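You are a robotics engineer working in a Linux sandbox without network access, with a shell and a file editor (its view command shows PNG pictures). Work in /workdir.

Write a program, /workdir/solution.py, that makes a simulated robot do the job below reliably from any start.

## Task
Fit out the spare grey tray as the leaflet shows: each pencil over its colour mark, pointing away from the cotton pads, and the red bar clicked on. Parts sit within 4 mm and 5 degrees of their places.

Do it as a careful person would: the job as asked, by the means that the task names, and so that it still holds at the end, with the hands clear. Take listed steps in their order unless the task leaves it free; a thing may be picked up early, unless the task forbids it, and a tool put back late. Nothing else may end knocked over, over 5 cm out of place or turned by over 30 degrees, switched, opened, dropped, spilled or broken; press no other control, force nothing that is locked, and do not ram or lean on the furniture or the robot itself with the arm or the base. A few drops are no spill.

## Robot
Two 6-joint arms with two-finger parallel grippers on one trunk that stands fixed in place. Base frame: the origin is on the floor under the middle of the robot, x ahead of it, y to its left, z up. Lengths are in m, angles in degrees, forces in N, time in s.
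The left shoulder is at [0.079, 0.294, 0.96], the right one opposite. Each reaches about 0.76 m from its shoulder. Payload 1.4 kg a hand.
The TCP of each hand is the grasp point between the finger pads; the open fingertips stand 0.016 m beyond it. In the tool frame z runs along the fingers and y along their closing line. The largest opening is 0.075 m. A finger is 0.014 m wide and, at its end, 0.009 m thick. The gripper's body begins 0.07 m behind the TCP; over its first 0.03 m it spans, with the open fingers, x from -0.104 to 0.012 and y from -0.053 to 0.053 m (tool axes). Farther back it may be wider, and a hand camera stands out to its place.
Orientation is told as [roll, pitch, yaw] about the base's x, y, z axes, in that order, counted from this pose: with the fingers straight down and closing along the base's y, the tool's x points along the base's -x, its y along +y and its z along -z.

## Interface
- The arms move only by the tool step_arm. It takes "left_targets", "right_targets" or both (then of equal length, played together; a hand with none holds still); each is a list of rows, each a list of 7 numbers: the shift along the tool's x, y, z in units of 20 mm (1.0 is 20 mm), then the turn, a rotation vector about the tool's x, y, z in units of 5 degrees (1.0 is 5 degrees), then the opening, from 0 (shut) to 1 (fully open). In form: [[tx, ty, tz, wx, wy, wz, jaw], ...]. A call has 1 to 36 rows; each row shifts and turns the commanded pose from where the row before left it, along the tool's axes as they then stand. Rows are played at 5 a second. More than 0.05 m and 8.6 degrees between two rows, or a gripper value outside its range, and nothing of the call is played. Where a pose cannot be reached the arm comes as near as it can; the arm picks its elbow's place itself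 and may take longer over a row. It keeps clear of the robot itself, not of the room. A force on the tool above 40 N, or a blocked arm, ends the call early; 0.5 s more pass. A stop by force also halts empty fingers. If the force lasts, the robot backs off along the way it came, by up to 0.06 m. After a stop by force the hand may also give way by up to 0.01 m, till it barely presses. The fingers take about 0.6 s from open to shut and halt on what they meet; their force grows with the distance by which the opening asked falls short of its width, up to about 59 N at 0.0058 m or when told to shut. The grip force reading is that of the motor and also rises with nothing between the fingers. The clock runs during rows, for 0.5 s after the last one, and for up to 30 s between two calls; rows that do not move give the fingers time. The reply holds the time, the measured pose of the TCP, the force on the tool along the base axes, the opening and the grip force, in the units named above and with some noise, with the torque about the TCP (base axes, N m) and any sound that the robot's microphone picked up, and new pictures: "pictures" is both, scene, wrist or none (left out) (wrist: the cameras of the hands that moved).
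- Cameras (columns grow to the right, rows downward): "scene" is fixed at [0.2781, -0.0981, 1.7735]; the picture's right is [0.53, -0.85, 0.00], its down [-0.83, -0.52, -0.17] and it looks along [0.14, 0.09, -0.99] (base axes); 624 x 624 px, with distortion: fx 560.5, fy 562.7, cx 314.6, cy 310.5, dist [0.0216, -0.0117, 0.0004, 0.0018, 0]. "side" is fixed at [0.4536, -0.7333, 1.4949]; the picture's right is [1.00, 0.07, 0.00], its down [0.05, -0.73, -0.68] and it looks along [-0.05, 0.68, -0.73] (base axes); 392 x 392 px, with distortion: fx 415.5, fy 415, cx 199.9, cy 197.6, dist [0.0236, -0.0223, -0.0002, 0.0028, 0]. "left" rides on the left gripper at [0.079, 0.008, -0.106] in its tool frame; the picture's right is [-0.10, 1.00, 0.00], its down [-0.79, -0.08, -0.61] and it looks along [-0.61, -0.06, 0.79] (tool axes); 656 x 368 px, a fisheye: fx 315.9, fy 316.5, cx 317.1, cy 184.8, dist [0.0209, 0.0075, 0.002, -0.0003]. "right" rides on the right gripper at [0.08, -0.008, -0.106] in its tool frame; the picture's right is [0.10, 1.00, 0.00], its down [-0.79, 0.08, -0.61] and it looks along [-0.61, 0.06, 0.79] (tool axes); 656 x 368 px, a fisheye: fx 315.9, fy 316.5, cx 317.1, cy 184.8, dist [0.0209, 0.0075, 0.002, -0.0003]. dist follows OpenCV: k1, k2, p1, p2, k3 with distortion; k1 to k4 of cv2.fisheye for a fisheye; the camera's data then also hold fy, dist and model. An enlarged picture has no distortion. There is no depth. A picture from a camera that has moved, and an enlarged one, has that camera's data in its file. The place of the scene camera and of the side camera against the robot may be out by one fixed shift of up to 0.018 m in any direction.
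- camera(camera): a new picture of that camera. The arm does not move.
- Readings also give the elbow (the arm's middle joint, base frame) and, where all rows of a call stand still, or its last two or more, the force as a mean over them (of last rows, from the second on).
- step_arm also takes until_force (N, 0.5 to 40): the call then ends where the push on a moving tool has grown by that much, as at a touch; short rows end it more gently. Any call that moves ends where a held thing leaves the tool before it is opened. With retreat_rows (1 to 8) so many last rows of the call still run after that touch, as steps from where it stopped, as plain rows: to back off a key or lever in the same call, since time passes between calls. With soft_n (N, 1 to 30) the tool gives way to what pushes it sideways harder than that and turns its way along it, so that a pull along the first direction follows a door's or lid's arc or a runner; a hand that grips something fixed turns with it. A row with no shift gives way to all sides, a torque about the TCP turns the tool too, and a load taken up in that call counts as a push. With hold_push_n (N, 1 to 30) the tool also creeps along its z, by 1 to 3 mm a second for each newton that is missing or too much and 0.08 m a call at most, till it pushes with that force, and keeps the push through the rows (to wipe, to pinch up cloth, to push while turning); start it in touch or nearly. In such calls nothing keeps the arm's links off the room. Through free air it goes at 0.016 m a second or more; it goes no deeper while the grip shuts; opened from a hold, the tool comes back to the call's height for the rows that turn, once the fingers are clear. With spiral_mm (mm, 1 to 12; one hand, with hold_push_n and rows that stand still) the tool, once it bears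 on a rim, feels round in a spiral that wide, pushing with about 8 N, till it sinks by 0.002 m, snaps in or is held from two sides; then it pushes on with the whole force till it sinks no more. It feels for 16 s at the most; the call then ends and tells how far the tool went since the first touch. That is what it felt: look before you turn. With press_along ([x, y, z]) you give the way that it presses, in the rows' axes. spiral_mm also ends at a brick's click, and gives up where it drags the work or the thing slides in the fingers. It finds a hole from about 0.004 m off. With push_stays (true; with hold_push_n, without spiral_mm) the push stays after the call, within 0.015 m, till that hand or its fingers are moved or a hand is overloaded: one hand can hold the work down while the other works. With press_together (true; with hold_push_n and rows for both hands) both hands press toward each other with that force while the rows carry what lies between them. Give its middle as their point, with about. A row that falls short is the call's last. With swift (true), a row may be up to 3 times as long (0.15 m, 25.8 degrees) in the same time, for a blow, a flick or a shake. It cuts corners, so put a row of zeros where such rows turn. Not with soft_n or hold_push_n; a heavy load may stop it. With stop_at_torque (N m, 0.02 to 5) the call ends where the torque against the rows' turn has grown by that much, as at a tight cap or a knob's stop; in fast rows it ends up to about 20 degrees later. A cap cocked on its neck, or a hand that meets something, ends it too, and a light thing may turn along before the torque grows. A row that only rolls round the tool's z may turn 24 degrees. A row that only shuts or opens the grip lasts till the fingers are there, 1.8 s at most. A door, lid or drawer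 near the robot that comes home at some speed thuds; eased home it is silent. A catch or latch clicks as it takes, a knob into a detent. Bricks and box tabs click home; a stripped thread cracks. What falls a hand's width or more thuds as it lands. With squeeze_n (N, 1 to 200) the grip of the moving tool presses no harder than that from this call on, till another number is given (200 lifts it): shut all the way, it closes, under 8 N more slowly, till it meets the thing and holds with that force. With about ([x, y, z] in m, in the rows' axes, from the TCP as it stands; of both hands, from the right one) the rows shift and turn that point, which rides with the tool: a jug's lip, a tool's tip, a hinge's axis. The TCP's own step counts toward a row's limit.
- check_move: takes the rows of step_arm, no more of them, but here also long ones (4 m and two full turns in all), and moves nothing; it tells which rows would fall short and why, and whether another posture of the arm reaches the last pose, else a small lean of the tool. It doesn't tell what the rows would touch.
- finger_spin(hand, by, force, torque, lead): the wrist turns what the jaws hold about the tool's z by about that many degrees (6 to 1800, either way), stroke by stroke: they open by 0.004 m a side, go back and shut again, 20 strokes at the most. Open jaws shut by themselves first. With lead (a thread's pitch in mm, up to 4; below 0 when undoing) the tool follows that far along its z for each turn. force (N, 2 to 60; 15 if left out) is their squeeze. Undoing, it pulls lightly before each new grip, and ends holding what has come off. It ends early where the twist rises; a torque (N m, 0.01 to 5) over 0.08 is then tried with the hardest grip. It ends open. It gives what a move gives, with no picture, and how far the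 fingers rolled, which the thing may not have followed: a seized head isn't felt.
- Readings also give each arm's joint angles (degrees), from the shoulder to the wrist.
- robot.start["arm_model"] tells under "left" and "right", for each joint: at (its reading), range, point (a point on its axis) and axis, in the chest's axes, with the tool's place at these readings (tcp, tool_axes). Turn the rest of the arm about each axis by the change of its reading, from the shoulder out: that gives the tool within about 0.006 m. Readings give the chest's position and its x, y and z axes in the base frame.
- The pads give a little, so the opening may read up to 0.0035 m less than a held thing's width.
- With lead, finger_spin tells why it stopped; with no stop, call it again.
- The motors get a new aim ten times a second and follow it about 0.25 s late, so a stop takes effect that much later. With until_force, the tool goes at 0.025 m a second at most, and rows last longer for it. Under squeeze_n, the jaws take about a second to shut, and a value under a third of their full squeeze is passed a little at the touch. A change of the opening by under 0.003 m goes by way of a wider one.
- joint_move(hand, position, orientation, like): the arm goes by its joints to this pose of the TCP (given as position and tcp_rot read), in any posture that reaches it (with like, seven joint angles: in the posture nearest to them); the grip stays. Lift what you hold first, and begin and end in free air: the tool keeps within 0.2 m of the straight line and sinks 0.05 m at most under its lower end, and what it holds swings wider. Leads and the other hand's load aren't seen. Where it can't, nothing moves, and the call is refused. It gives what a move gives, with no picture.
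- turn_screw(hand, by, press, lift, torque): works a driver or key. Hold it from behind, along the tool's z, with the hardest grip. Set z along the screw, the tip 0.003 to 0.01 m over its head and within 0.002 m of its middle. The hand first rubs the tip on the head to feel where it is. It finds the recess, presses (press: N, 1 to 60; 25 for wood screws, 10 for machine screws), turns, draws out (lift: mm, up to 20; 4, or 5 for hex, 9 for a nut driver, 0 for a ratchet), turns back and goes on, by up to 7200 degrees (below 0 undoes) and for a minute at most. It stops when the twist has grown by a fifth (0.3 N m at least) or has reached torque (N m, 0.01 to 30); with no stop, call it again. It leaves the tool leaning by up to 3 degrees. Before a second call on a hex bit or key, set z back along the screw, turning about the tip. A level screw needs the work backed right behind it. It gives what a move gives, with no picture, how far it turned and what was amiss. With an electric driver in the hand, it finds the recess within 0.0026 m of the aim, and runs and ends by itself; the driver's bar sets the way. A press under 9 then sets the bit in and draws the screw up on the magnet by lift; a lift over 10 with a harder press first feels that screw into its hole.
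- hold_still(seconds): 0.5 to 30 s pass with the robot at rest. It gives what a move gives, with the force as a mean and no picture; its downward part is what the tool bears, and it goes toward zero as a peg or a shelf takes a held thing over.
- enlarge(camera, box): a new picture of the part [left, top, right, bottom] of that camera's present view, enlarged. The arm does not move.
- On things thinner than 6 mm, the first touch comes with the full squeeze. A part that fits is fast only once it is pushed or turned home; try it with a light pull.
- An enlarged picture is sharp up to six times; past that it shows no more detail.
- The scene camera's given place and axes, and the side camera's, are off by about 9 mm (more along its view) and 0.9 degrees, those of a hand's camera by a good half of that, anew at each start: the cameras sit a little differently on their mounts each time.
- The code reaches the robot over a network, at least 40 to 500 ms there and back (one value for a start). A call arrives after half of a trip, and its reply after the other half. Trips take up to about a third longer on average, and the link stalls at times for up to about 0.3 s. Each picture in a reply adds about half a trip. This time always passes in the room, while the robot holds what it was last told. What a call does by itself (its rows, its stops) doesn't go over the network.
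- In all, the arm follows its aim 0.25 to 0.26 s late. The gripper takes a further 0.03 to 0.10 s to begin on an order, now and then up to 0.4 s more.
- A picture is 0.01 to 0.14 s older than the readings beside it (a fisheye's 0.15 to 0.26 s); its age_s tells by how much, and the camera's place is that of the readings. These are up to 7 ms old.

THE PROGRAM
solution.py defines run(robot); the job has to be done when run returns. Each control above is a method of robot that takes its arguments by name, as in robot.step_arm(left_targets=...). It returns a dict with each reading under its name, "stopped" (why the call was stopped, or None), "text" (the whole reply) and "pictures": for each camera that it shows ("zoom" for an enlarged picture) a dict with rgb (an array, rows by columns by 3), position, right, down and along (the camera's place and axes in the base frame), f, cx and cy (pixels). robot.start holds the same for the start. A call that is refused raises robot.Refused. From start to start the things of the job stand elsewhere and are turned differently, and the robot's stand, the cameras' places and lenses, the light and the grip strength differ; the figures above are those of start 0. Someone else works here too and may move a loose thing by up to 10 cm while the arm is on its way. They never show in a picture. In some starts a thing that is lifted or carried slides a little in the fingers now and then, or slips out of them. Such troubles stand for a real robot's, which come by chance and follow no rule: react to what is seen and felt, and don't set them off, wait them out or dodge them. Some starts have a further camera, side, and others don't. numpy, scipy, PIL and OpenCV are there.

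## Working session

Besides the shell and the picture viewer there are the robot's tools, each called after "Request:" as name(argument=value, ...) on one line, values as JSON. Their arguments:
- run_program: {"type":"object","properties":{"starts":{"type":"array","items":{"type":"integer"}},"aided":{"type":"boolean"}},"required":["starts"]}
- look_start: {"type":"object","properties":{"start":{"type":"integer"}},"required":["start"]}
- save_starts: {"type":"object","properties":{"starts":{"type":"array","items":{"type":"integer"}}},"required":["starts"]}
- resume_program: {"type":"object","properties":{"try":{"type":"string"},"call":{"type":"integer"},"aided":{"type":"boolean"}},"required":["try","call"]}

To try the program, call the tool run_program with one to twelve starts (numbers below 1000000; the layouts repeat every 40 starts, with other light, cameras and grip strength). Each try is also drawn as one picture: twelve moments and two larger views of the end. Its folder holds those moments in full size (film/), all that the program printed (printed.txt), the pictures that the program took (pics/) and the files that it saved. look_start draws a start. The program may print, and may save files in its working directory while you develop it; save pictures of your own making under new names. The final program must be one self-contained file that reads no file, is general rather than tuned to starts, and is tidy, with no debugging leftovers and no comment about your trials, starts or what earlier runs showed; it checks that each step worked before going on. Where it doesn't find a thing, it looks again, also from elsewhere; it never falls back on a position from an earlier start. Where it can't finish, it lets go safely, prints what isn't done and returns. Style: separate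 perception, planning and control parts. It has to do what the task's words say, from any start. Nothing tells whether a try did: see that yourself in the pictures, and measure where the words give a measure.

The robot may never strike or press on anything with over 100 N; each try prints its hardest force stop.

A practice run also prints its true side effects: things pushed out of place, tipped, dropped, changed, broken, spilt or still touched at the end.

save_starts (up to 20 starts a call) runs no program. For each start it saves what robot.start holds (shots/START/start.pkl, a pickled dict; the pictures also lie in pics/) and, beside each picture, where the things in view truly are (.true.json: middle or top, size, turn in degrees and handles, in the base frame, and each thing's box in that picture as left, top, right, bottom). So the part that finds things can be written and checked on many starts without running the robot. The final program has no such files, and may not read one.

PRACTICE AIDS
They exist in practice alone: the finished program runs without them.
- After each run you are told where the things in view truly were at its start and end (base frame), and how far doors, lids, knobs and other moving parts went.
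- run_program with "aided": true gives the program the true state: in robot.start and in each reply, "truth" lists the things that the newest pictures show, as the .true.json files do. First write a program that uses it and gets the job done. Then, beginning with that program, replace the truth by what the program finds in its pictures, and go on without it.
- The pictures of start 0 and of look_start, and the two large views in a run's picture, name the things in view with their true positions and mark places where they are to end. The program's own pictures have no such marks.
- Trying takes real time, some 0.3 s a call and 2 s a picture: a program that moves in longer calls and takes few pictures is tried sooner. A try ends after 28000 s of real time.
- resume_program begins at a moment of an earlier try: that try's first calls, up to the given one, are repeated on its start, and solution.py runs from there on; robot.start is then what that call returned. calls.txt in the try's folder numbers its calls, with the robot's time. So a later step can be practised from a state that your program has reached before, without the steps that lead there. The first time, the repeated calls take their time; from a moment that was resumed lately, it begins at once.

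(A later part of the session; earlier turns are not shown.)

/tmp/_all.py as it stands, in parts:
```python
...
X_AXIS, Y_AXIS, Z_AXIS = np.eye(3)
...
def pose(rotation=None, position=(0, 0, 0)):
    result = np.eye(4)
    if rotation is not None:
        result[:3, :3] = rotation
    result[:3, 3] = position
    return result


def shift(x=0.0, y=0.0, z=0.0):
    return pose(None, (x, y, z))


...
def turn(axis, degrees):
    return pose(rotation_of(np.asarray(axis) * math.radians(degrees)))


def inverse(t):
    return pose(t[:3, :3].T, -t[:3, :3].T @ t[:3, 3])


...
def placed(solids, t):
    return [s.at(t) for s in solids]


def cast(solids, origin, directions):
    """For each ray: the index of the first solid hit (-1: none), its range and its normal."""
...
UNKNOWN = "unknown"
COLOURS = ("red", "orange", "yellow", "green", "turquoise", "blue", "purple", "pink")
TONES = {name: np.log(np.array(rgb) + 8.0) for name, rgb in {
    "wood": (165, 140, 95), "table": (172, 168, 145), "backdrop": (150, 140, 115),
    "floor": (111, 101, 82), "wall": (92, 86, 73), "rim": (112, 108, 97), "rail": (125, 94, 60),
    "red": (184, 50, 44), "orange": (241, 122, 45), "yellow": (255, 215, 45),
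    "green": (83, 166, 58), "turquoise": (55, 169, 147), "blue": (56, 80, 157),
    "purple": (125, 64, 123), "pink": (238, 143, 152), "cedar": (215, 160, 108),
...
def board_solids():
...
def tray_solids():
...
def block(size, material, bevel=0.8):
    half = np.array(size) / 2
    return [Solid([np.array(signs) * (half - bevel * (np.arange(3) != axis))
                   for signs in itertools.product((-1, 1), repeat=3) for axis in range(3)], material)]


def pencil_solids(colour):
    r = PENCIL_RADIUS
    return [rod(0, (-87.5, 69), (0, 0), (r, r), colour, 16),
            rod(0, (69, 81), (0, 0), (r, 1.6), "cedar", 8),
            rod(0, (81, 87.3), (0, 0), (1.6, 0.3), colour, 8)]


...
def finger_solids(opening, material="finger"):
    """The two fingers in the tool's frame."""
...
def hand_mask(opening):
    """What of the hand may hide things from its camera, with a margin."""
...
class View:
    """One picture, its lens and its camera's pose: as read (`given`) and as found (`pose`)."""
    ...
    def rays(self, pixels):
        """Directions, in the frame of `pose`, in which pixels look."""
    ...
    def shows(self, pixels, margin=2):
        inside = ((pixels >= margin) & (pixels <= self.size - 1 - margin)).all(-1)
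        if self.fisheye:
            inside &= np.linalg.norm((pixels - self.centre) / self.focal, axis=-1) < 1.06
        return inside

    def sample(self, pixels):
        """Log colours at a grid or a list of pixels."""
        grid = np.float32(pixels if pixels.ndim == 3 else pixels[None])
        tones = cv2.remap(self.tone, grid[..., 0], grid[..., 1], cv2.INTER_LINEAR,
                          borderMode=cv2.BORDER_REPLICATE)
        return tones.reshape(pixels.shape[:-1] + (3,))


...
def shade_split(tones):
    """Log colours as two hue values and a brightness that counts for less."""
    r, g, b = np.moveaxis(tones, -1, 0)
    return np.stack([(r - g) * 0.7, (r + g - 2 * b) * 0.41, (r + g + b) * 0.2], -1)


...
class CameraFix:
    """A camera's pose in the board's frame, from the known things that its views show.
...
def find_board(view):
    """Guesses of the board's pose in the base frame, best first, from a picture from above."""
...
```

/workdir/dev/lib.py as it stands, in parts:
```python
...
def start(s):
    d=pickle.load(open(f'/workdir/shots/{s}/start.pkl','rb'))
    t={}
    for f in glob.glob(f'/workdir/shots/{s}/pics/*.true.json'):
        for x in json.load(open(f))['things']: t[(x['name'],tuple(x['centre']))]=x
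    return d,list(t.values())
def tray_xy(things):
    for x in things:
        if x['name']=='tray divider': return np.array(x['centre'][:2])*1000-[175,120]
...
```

View /workdir/v/a.png

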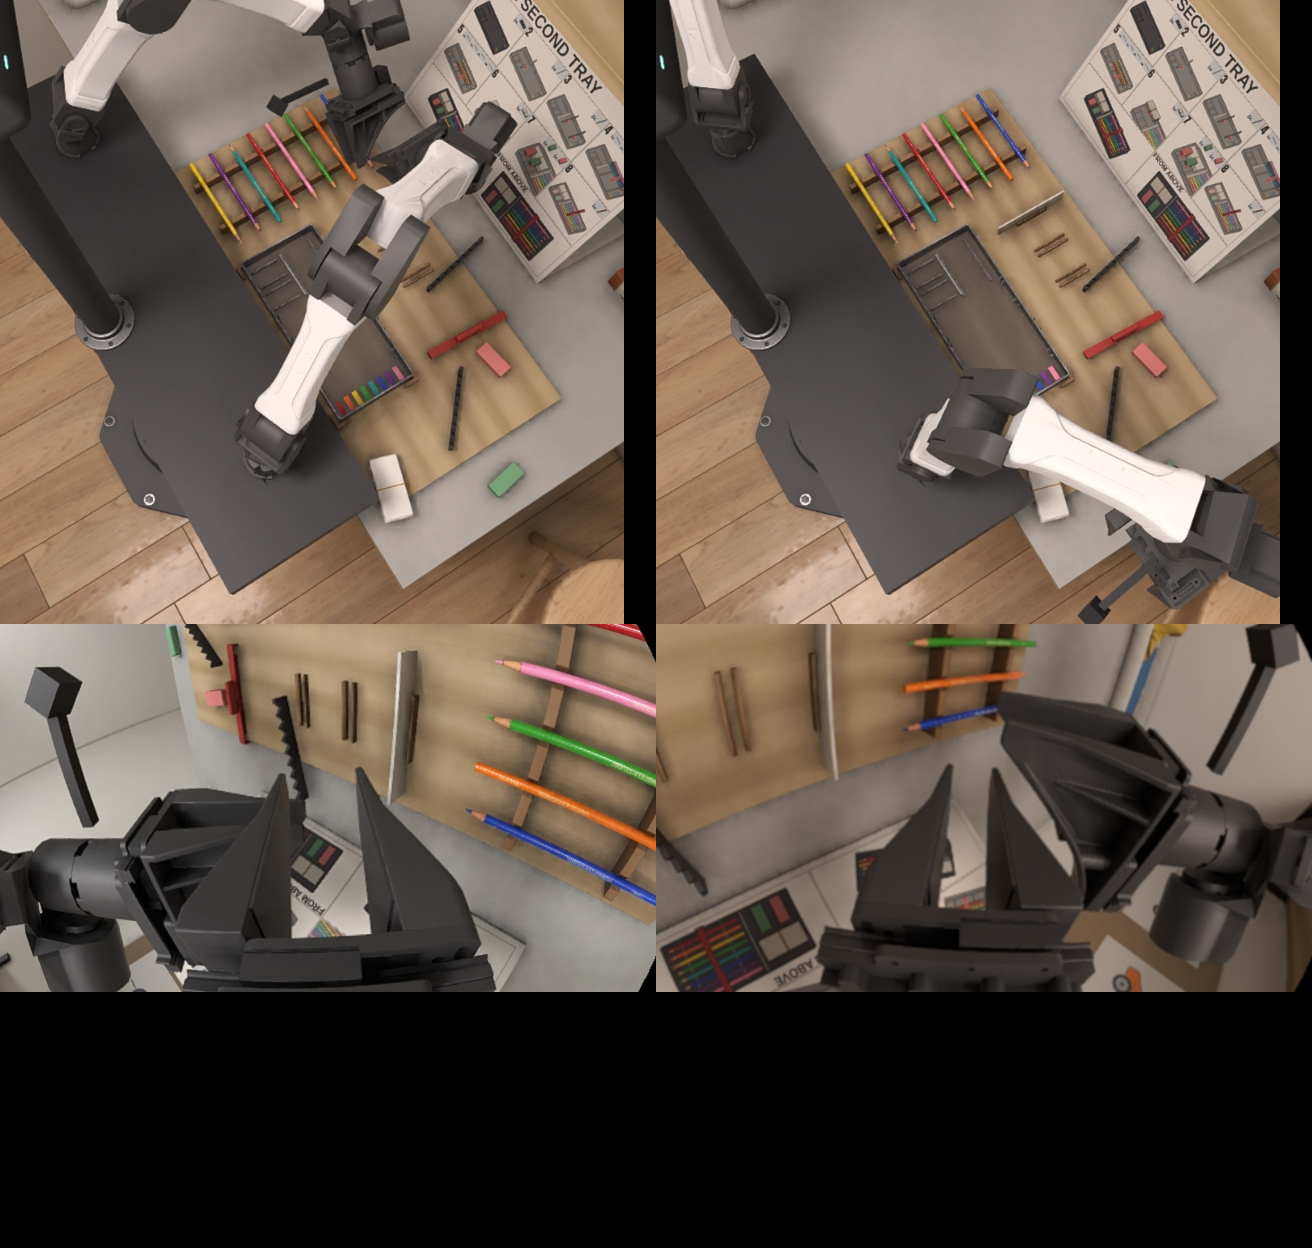

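```bash
cd /workdir && cat >> dev/lib.py <<'E'
NAMES={'carmine':'red','tangerine':'orange','lemon':'yellow','leaf':'green','turquoise':'turquoise','cobalt':'blue','plum':'purple','blush':'pink'}
def tname(t):
    n=t['name']
    if 'studio' in n: return NAMES[n.split()[0]]
    return {'tray divider':'divider','pencil rest':'rest','banded cotton pad bundle':'pads','pink block eraser':'pink eraser','green block eraser':'green eraser','clip bar':'bar'}.get(n)
def tpose(t,O):
    n=tname(t)
    return shift(*(np.array(t['centre'])*1000-O))@turn(Z_AXIS,t['yaw']+(0 if n=='pads' or n in COLOURS else 90))
def tsolids(n):
    if n in COLOURS: return pencil_solids(n)
    return {'divider':lambda:block((132.6,3,26),n,.3),'rest':rest_solids,'bar':bar_solids,'pads':lambda:block((96,44,25),n,1)}.get(n,lambda:block((56,24,15),n))()
def scene_set(run):
    st,log=pickle.load(open(f'/workdir/runs/{run}/log.pkl','rb'))
    r=[x[-1] for x in log if x[0] in('scene','full')][0]
    Z=[x[-1]['pictures']['zoom'] for x in log if x[0]=='sz' or x[1]=='scene' and x[0]!='full']
    return r['pictures']['scene'],Z,r['truth']
RUNS=['009_start7','009_start2','009_start10','009_start17','008_start3','008_start8','005_start5','005_start14']
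E
cat > dev/t16.py <<'E'
exec(open('/workdir/dev/lib.py').read())
import collections
P=[];
for s in list(range(20))+list(range(40,60)):
    d,T=start(s); P+=[np.r_[d[h+'_position'][0],abs(d[h+'_position'][1]),d[h+'_position'][2]] for h in('left','right')]
print(np.min(P,0),np.max(P,0))
S=board_solids()+tray_solids(); R=collections.defaultdict(list)
def stats(views,solids,tag):
    for v in views:
        px=np.stack(np.meshgrid(np.arange(2,v.size[0]-2,3.),np.arange(2,v.size[1]-2,3.)),-1).reshape(-1,2)
        names=np.array([s.material for s in solids]+[UNKNOWN])
        I=[cast(solids,v.pose[:3,3],v.rays(px+o)) for o in([0,0],[1.5,1.5],[-1.5,-1.5],[1.5,-1.5],[-1.5,1.5])]
        m=names[I[0][0]]; ok=np.all([names[i[0]]==m for i in I],0)&v.shows(px); t=v.sample(px); nz=I[0][2][:,2]
        if (ok&(m=='wood')).sum()<200: continue
        w=np.median(t[ok&(m=='wood')],0)
        for n in set(m):
            for k,sel in (('top',nz>.6),('side',nz<.3)):
                q=ok&(m==n)&sel
                if q.sum()>8: R[tag,n,k].append(np.median(t[q],0)-w+TONES['wood'])
for run in RUNS:
    pic,Z,T=scene_set(run); v=View(pic); O=np.r_[tray_xy(T),748]
    G=find_board(v); parts=sum([placed(tsolids(tname(t)),tpose(t,O)) for t in T if tname(t) and t['tilt']<3],[])
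    f=CameraFix([v],S+parts,inverse(G[0])@v.given,np.diag([15,15,15,1.2,1.2,1.2])**2,reach=10)
    vs=[View(z) for z in Z]; f=CameraFix(vs,S+parts,f.pose,np.diag([5,5,5,.5,.5,.5])**2,reach=5)
    print(run,f.share,f.count); stats(vs,S+parts,'scene')
for s in (3,8):
    st,log=pickle.load(open(f'runs/008_start{s}/log.pkl','rb')); _,out=pickle.load(open(f'/tmp/fix{s}.pkl','rb')); T=st['truth']; O=np.r_[tray_xy(T),748]
    parts=sum([placed(tsolids(tname(t)),tpose(t,O)) for t in T if tname(t) and t['tilt']<3],[])
    for o in out[::3]:
        r=[x[3] for x in log if x[3]['time_s']==o['reply']['time_s']][0]; v=View(r['pictures'][o['h']]); v.pose=o['cam']
        stats([v],S+parts+placed(finger_solids(75)+hand_mask(75)[:2],o['cam']@inverse(o['mount'])),'wrist')
for k in sorted(R,key=lambda k:(k[1],k[2],k[0])):
    a=np.array(R[k]); print('%-32s'%' '.join(k),len(a),np.round(np.exp(np.median(a,0))-8),np.round(np.exp(TONES.get(k[1],np.zeros(3)))-8),shade_split(a).std(0))
E
python dev/t16.py
```

```text
[0.18 0.   0.96] [0.35 0.53 1.03]
009_start7 0.7709821428571428 3454Traceback (most recent call last):
  File "/workdir/dev/t16.py", line 25, in <module>
    print(run,f.share,f.count); stats(vs,S+parts,'scene')
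                                ~~~~~^^^^^^^^^^^^^^^^^^^^
  File "/workdir/dev/t16.py", line 13, in stats
    m=names[I[0][0]]; ok=np.all([names[i[0]]==m for i in I],0)&v.shows(px); t=v.sample(px); nz=I[0][2][:,2]
                                                                              ~~~~~~~~^^^^
  File "/tmp/_all.py", line 376, in sample
    tones = cv2.remap(self.tone, grid[..., 0], grid[..., 1], cv2.INTER_LINEAR,
                      borderMode=cv2.BORDER_REPLICATE)
cv2.error: OpenCV(4.12.0) /io/opencv/modules/imgproc/src/imgwarp.cpp:1713: error: (-215:Assertion failed) dst.cols < SHRT_MAX && dst.rows < SHRT_MAX && src.cols < SHRT_MAX && src.rows < SHRT_MAX in function 'remap'
```

```bash
cd /workdir && sed -i 's/t=v.sample(px); nz/t=v.tone[px[:,1].astype(int),px[:,0].astype(int)]; nz/' dev/t16.py && python dev/t16.py
```

```text
[0.18 0.   0.96] [0.35 0.53 1.03]
009_start7 0.7709821428571428 3454
009_start2 0.8802705749718152 3904
009_start10 0.9110576923076923 4169
009_start17 0.9054649625385632 4109
008_start3 0.83729662077597 2007
008_start8 0.8422698838248436 1885
005_start5 0.8004670850970661 5484
005_start14 0.8111505875922383 5936Traceback (most recent call last):
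  File "/workdir/dev/t16.py", line 30, in <module>
    r=[x[3] for x in log if x[3]['time_s']==o['reply']['time_s']][0]; v=View(r['pictures'][o['h']]); v.pose=o['cam']
                            ~~~~^^^^^^^^^^
KeyError: 'time_s'
```

```bash
cd /workdir && sed -i "s/x\[3\]\['time_s'\]==/x[3].get('time_s')==/" dev/t16.py && python dev/t16.py | tail -n +10; python - <<'E'
import pickle
st,log=pickle.load(open('/workdir/runs/008_start3/log.pkl','rb'))
print(log[0][3].keys(), log[0][3]['text'], log[1][3].keys(),log[1][3]['text'])
E
```

```text
scene bar side                   18 [117.  42.  31.] [185.  62.  48.] [0.07 0.06 0.05]
wrist bar side                   18 [100.  33.  23.] [185.  62.  48.] [0.03 0.03 0.1 ]
scene bar top                    20 [171.  59.  46.] [185.  62.  48.] [0.02 0.02 0.03]
wrist bar top                    19 [168.  61.  48.] [185.  62.  48.] [0.06 0.04 0.09]
scene blue side                  3 [39. 49. 88.] [ 56.  80. 157.] [0.05 0.1  0.08]
wrist blue side                  15 [26. 37. 75.] [ 56.  80. 157.] [0.02 0.03 0.09]
scene blue top                   30 [ 62.  86. 164.] [ 56.  80. 157.] [0.04 0.08 0.08]
wrist blue top                   24 [ 48.  73. 151.] [ 56.  80. 157.] [0.05 0.09 0.09]
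scene cedar top                  19 [229. 166. 110.] [215. 160. 108.] [0.01 0.01 0.03]
wrist cedar top                  8 [227. 165. 110.] [215. 160. 108.] [0.01 0.02 0.06]
scene divider side               19 [121. 108.  81.] [215. 208. 180.] [0.01 0.02 0.06]
wrist divider side               23 [119. 108.  84.] [215. 208. 180.] [0.01 0.03 0.07]
scene divider top                19 [224. 216. 185.] [215. 208. 180.] [0.01 0.01 0.02]
wrist divider top                13 [199. 191. 165.] [215. 208. 180.] [0.01 0.01 0.06]
wrist finger side                40 [51. 48. 39.] [55. 52. 46.] [0.01 0.02 0.06]
scene floor top                  39 [98. 87. 70.] [111. 101.  82.] [0.01 0.01 0.03]
wrist floor top                  38 [104.  95.  77.] [111. 101.  82.] [0.01 0.02 0.04]
scene green side                 3 [48. 87. 32.] [ 83. 166.  58.] [0.05 0.08 0.08]
wrist green side                 15 [39. 80. 21.] [ 83. 166.  58.] [0.02 0.02 0.12]
scene green top                  29 [ 86. 168.  64.] [ 83. 166.  58.] [0.13 0.1  0.09]
wrist green top                  27 [ 71. 155.  55.] [ 83. 166.  58.] [0.05 0.03 0.09]
scene green eraser side          13 [63. 84. 53.] [ 92. 142.  82.] [0.06 0.04 0.22]
wrist green eraser side          16 [67. 90. 57.] [ 92. 142.  82.] [0.01 0.02 0.12]
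scene green eraser top           15 [115. 158. 105.] [ 92. 142.  82.] [0.08 0.03 0.14]
wrist green eraser top           15 [125. 172. 118.] [ 92. 142.  82.] [0.01 0.01 0.1 ]
scene orange side                4 [148.  63.  24.] [241. 122.  45.] [0.03 0.22 0.04]
wrist orange side                15 [136.  56.  12.] [241. 122.  45.] [0.03 0.08 0.13]
scene orange top                 30 [234. 118.  38.] [241. 122.  45.] [0.08 0.22 0.07]
wrist orange top                 27 [224. 110.  38.] [241. 122.  45.] [0.05 0.12 0.08]
scene pads side                  8 [152. 144. 122.] [215. 203. 176.] [0.01 0.01 0.04]
wrist pads side                  9 [144. 134. 113.] [215. 203. 176.] [0.01 0.02 0.12]
scene pads top                   9 [209. 201. 173.] [215. 203. 176.] [0.01 0.01 0.05]
wrist pads top                   9 [228. 217. 187.] [215. 203. 176.] [0.01 0.01 0.03]
scene pink side                  3 [213. 119. 132.] [238. 143. 152.] [0.02 0.02 0.15]
wrist pink side                  16 [143.  74.  83.] [238. 143. 152.] [0.02 0.01 0.12]
scene pink top                   34 [243. 145. 160.] [238. 143. 152.] [0.04 0.01 0.06]
wrist pink top                   25 [237. 145. 160.] [238. 143. 152.] [0.03 0.01 0.06]
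scene pink eraser side           7 [109.  60.  51.] [222. 120. 105.] [0.01 0.01 0.05]
wrist pink eraser side           4 [135.  79.  67.] [222. 120. 105.] [0.01 0.01 0.03]
scene pink eraser top            9 [212. 124. 108.] [222. 120. 105.] [0.01 0.01 0.04]
wrist pink eraser top            2 [268. 163. 144.] [222. 120. 105.] [0.   0.   0.03]
scene purple side                2 [70. 40. 64.] [125.  64. 123.] [0.01 0.   0.  ]
wrist purple side                11 [66. 31. 68.] [125.  64. 123.] [0.02 0.02 0.08]
scene purple top                 30 [124.  67. 130.] [125.  64. 123.] [0.05 0.04 0.08]
wrist purple top                 30 [124.  65. 127.] [125.  64. 123.] [0.04 0.04 0.08]
scene rail side                  23 [70. 49. 28.] [125.  94.  60.] [0.02 0.03 0.08]
wrist rail side                  38 [69. 49. 28.] [125.  94.  60.] [0.02 0.03 0.06]
scene rail top                   42 [139. 107.  71.] [125.  94.  60.] [0.01 0.02 0.09]
wrist rail top                   40 [130. 101.  66.] [125.  94.  60.] [0.03 0.06 0.11]
scene red side                   4 [132.  37.  28.] [184.  50.  44.] [0.1  0.09 0.09]
wrist red side                   13 [98. 20. 15.] [184.  50.  44.] [0.02 0.03 0.07]
scene red top                    29 [202.  60.  54.] [184.  50.  44.] [0.16 0.09 0.13]
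wrist red top                    32 [178.  52.  47.] [184.  50.  44.] [0.07 0.03 0.11]
scene rest side                  21 [58. 50. 37.] [58. 56. 50.] [0.02 0.05 0.09]
wrist rest side                  22 [36. 33. 28.] [58. 56. 50.] [0.04 0.09 0.12]
scene rest top                   26 [44. 42. 36.] [58. 56. 50.] [0.01 0.02 0.04]
wrist rest top                   20 [54. 50. 43.] [58. 56. 50.] [0.01 0.02 0.16]
scene rim top                    17 [133. 129. 115.] [112. 108.  97.] [0.01 0.01 0.08]
wrist rim top                    19 [121. 115. 103.] [112. 108.  97.] [0.01 0.01 0.1 ]
scene table side                 14 [103. 102.  88.] [172. 168. 145.] [0.01 0.02 0.19]
wrist table side                 4 [84. 81. 74.] [172. 168. 145.] [0.   0.03 0.22]
scene table top                  47 [162. 156. 135.] [172. 168. 145.] [0.01 0.01 0.1 ]
wrist table top                  40 [164. 159. 137.] [172. 168. 145.] [0.02 0.02 0.16]
scene turquoise side             4 [42. 89. 73.] [ 55. 169. 147.] [0.15 0.11 0.09]
wrist turquoise side             15 [23. 78. 63.] [ 55. 169. 147.] [0.06 0.04 0.1 ]
scene turquoise top              31 [ 48. 164. 147.] [ 55. 169. 147.] [0.19 0.11 0.05]
wrist turquoise top              32 [ 50. 162. 143.] [ 55. 169. 147.] [0.1  0.06 0.07]
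scene unknown side               42 [151. 140. 120.] [-7. -7. -7.] [0.03 0.05 0.17]
wrist unknown side               40 [126. 110.  83.] [-7. -7. -7.] [0.03 0.06 0.17]
scene unknown top                36 [95. 90. 81.] [-7. -7. -7.] [0.02 0.03 0.09]
wrist unknown top                40 [122. 115. 102.] [-7. -7. -7.] [0.03 0.04 0.13]
scene wall side                  38 [59. 54. 45.] [92. 86. 73.] [0.01 0.02 0.05]
wrist wall side                  38 [60. 55. 47.] [92. 86. 73.] [0.01 0.03 0.08]
scene wood side                  3 [76. 74. 67.] [165. 140.  95.] [0.01 0.01 0.03]
wrist wood side                  2 [90. 82. 64.] [165. 140.  95.] [0.05 0.14 0.11]
scene wood top                   48 [165. 140.  95.] [165. 140.  95.] [0. 0. 0.]
wrist wood top                   40 [165. 140.  95.] [165. 140.  95.] [0. 0. 0.]
scene yellow side                2 [144. 107.  22.] [255. 215.  45.] [0.01 0.   0.02]
wrist yellow side                13 [130.  99.   9.] [255. 215.  45.] [0.01 0.06 0.03]
scene yellow top                 24 [235. 197.  45.] [255. 215.  45.] [0.03 0.33 0.08]
wrist yellow top                 27 [229. 195.  36.] [255. 215.  45.] [0.03 0.34 0.12]
dict_keys(['stopped', 'text', 'taken', 'truth', 'pictures']) taken dict_keys(['stopped', 'text', '2.31 times; it has an f, cx and cy of its own', 'truth', 'pictures']) 2.31 times; it has an f, cx and cy of its own
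```

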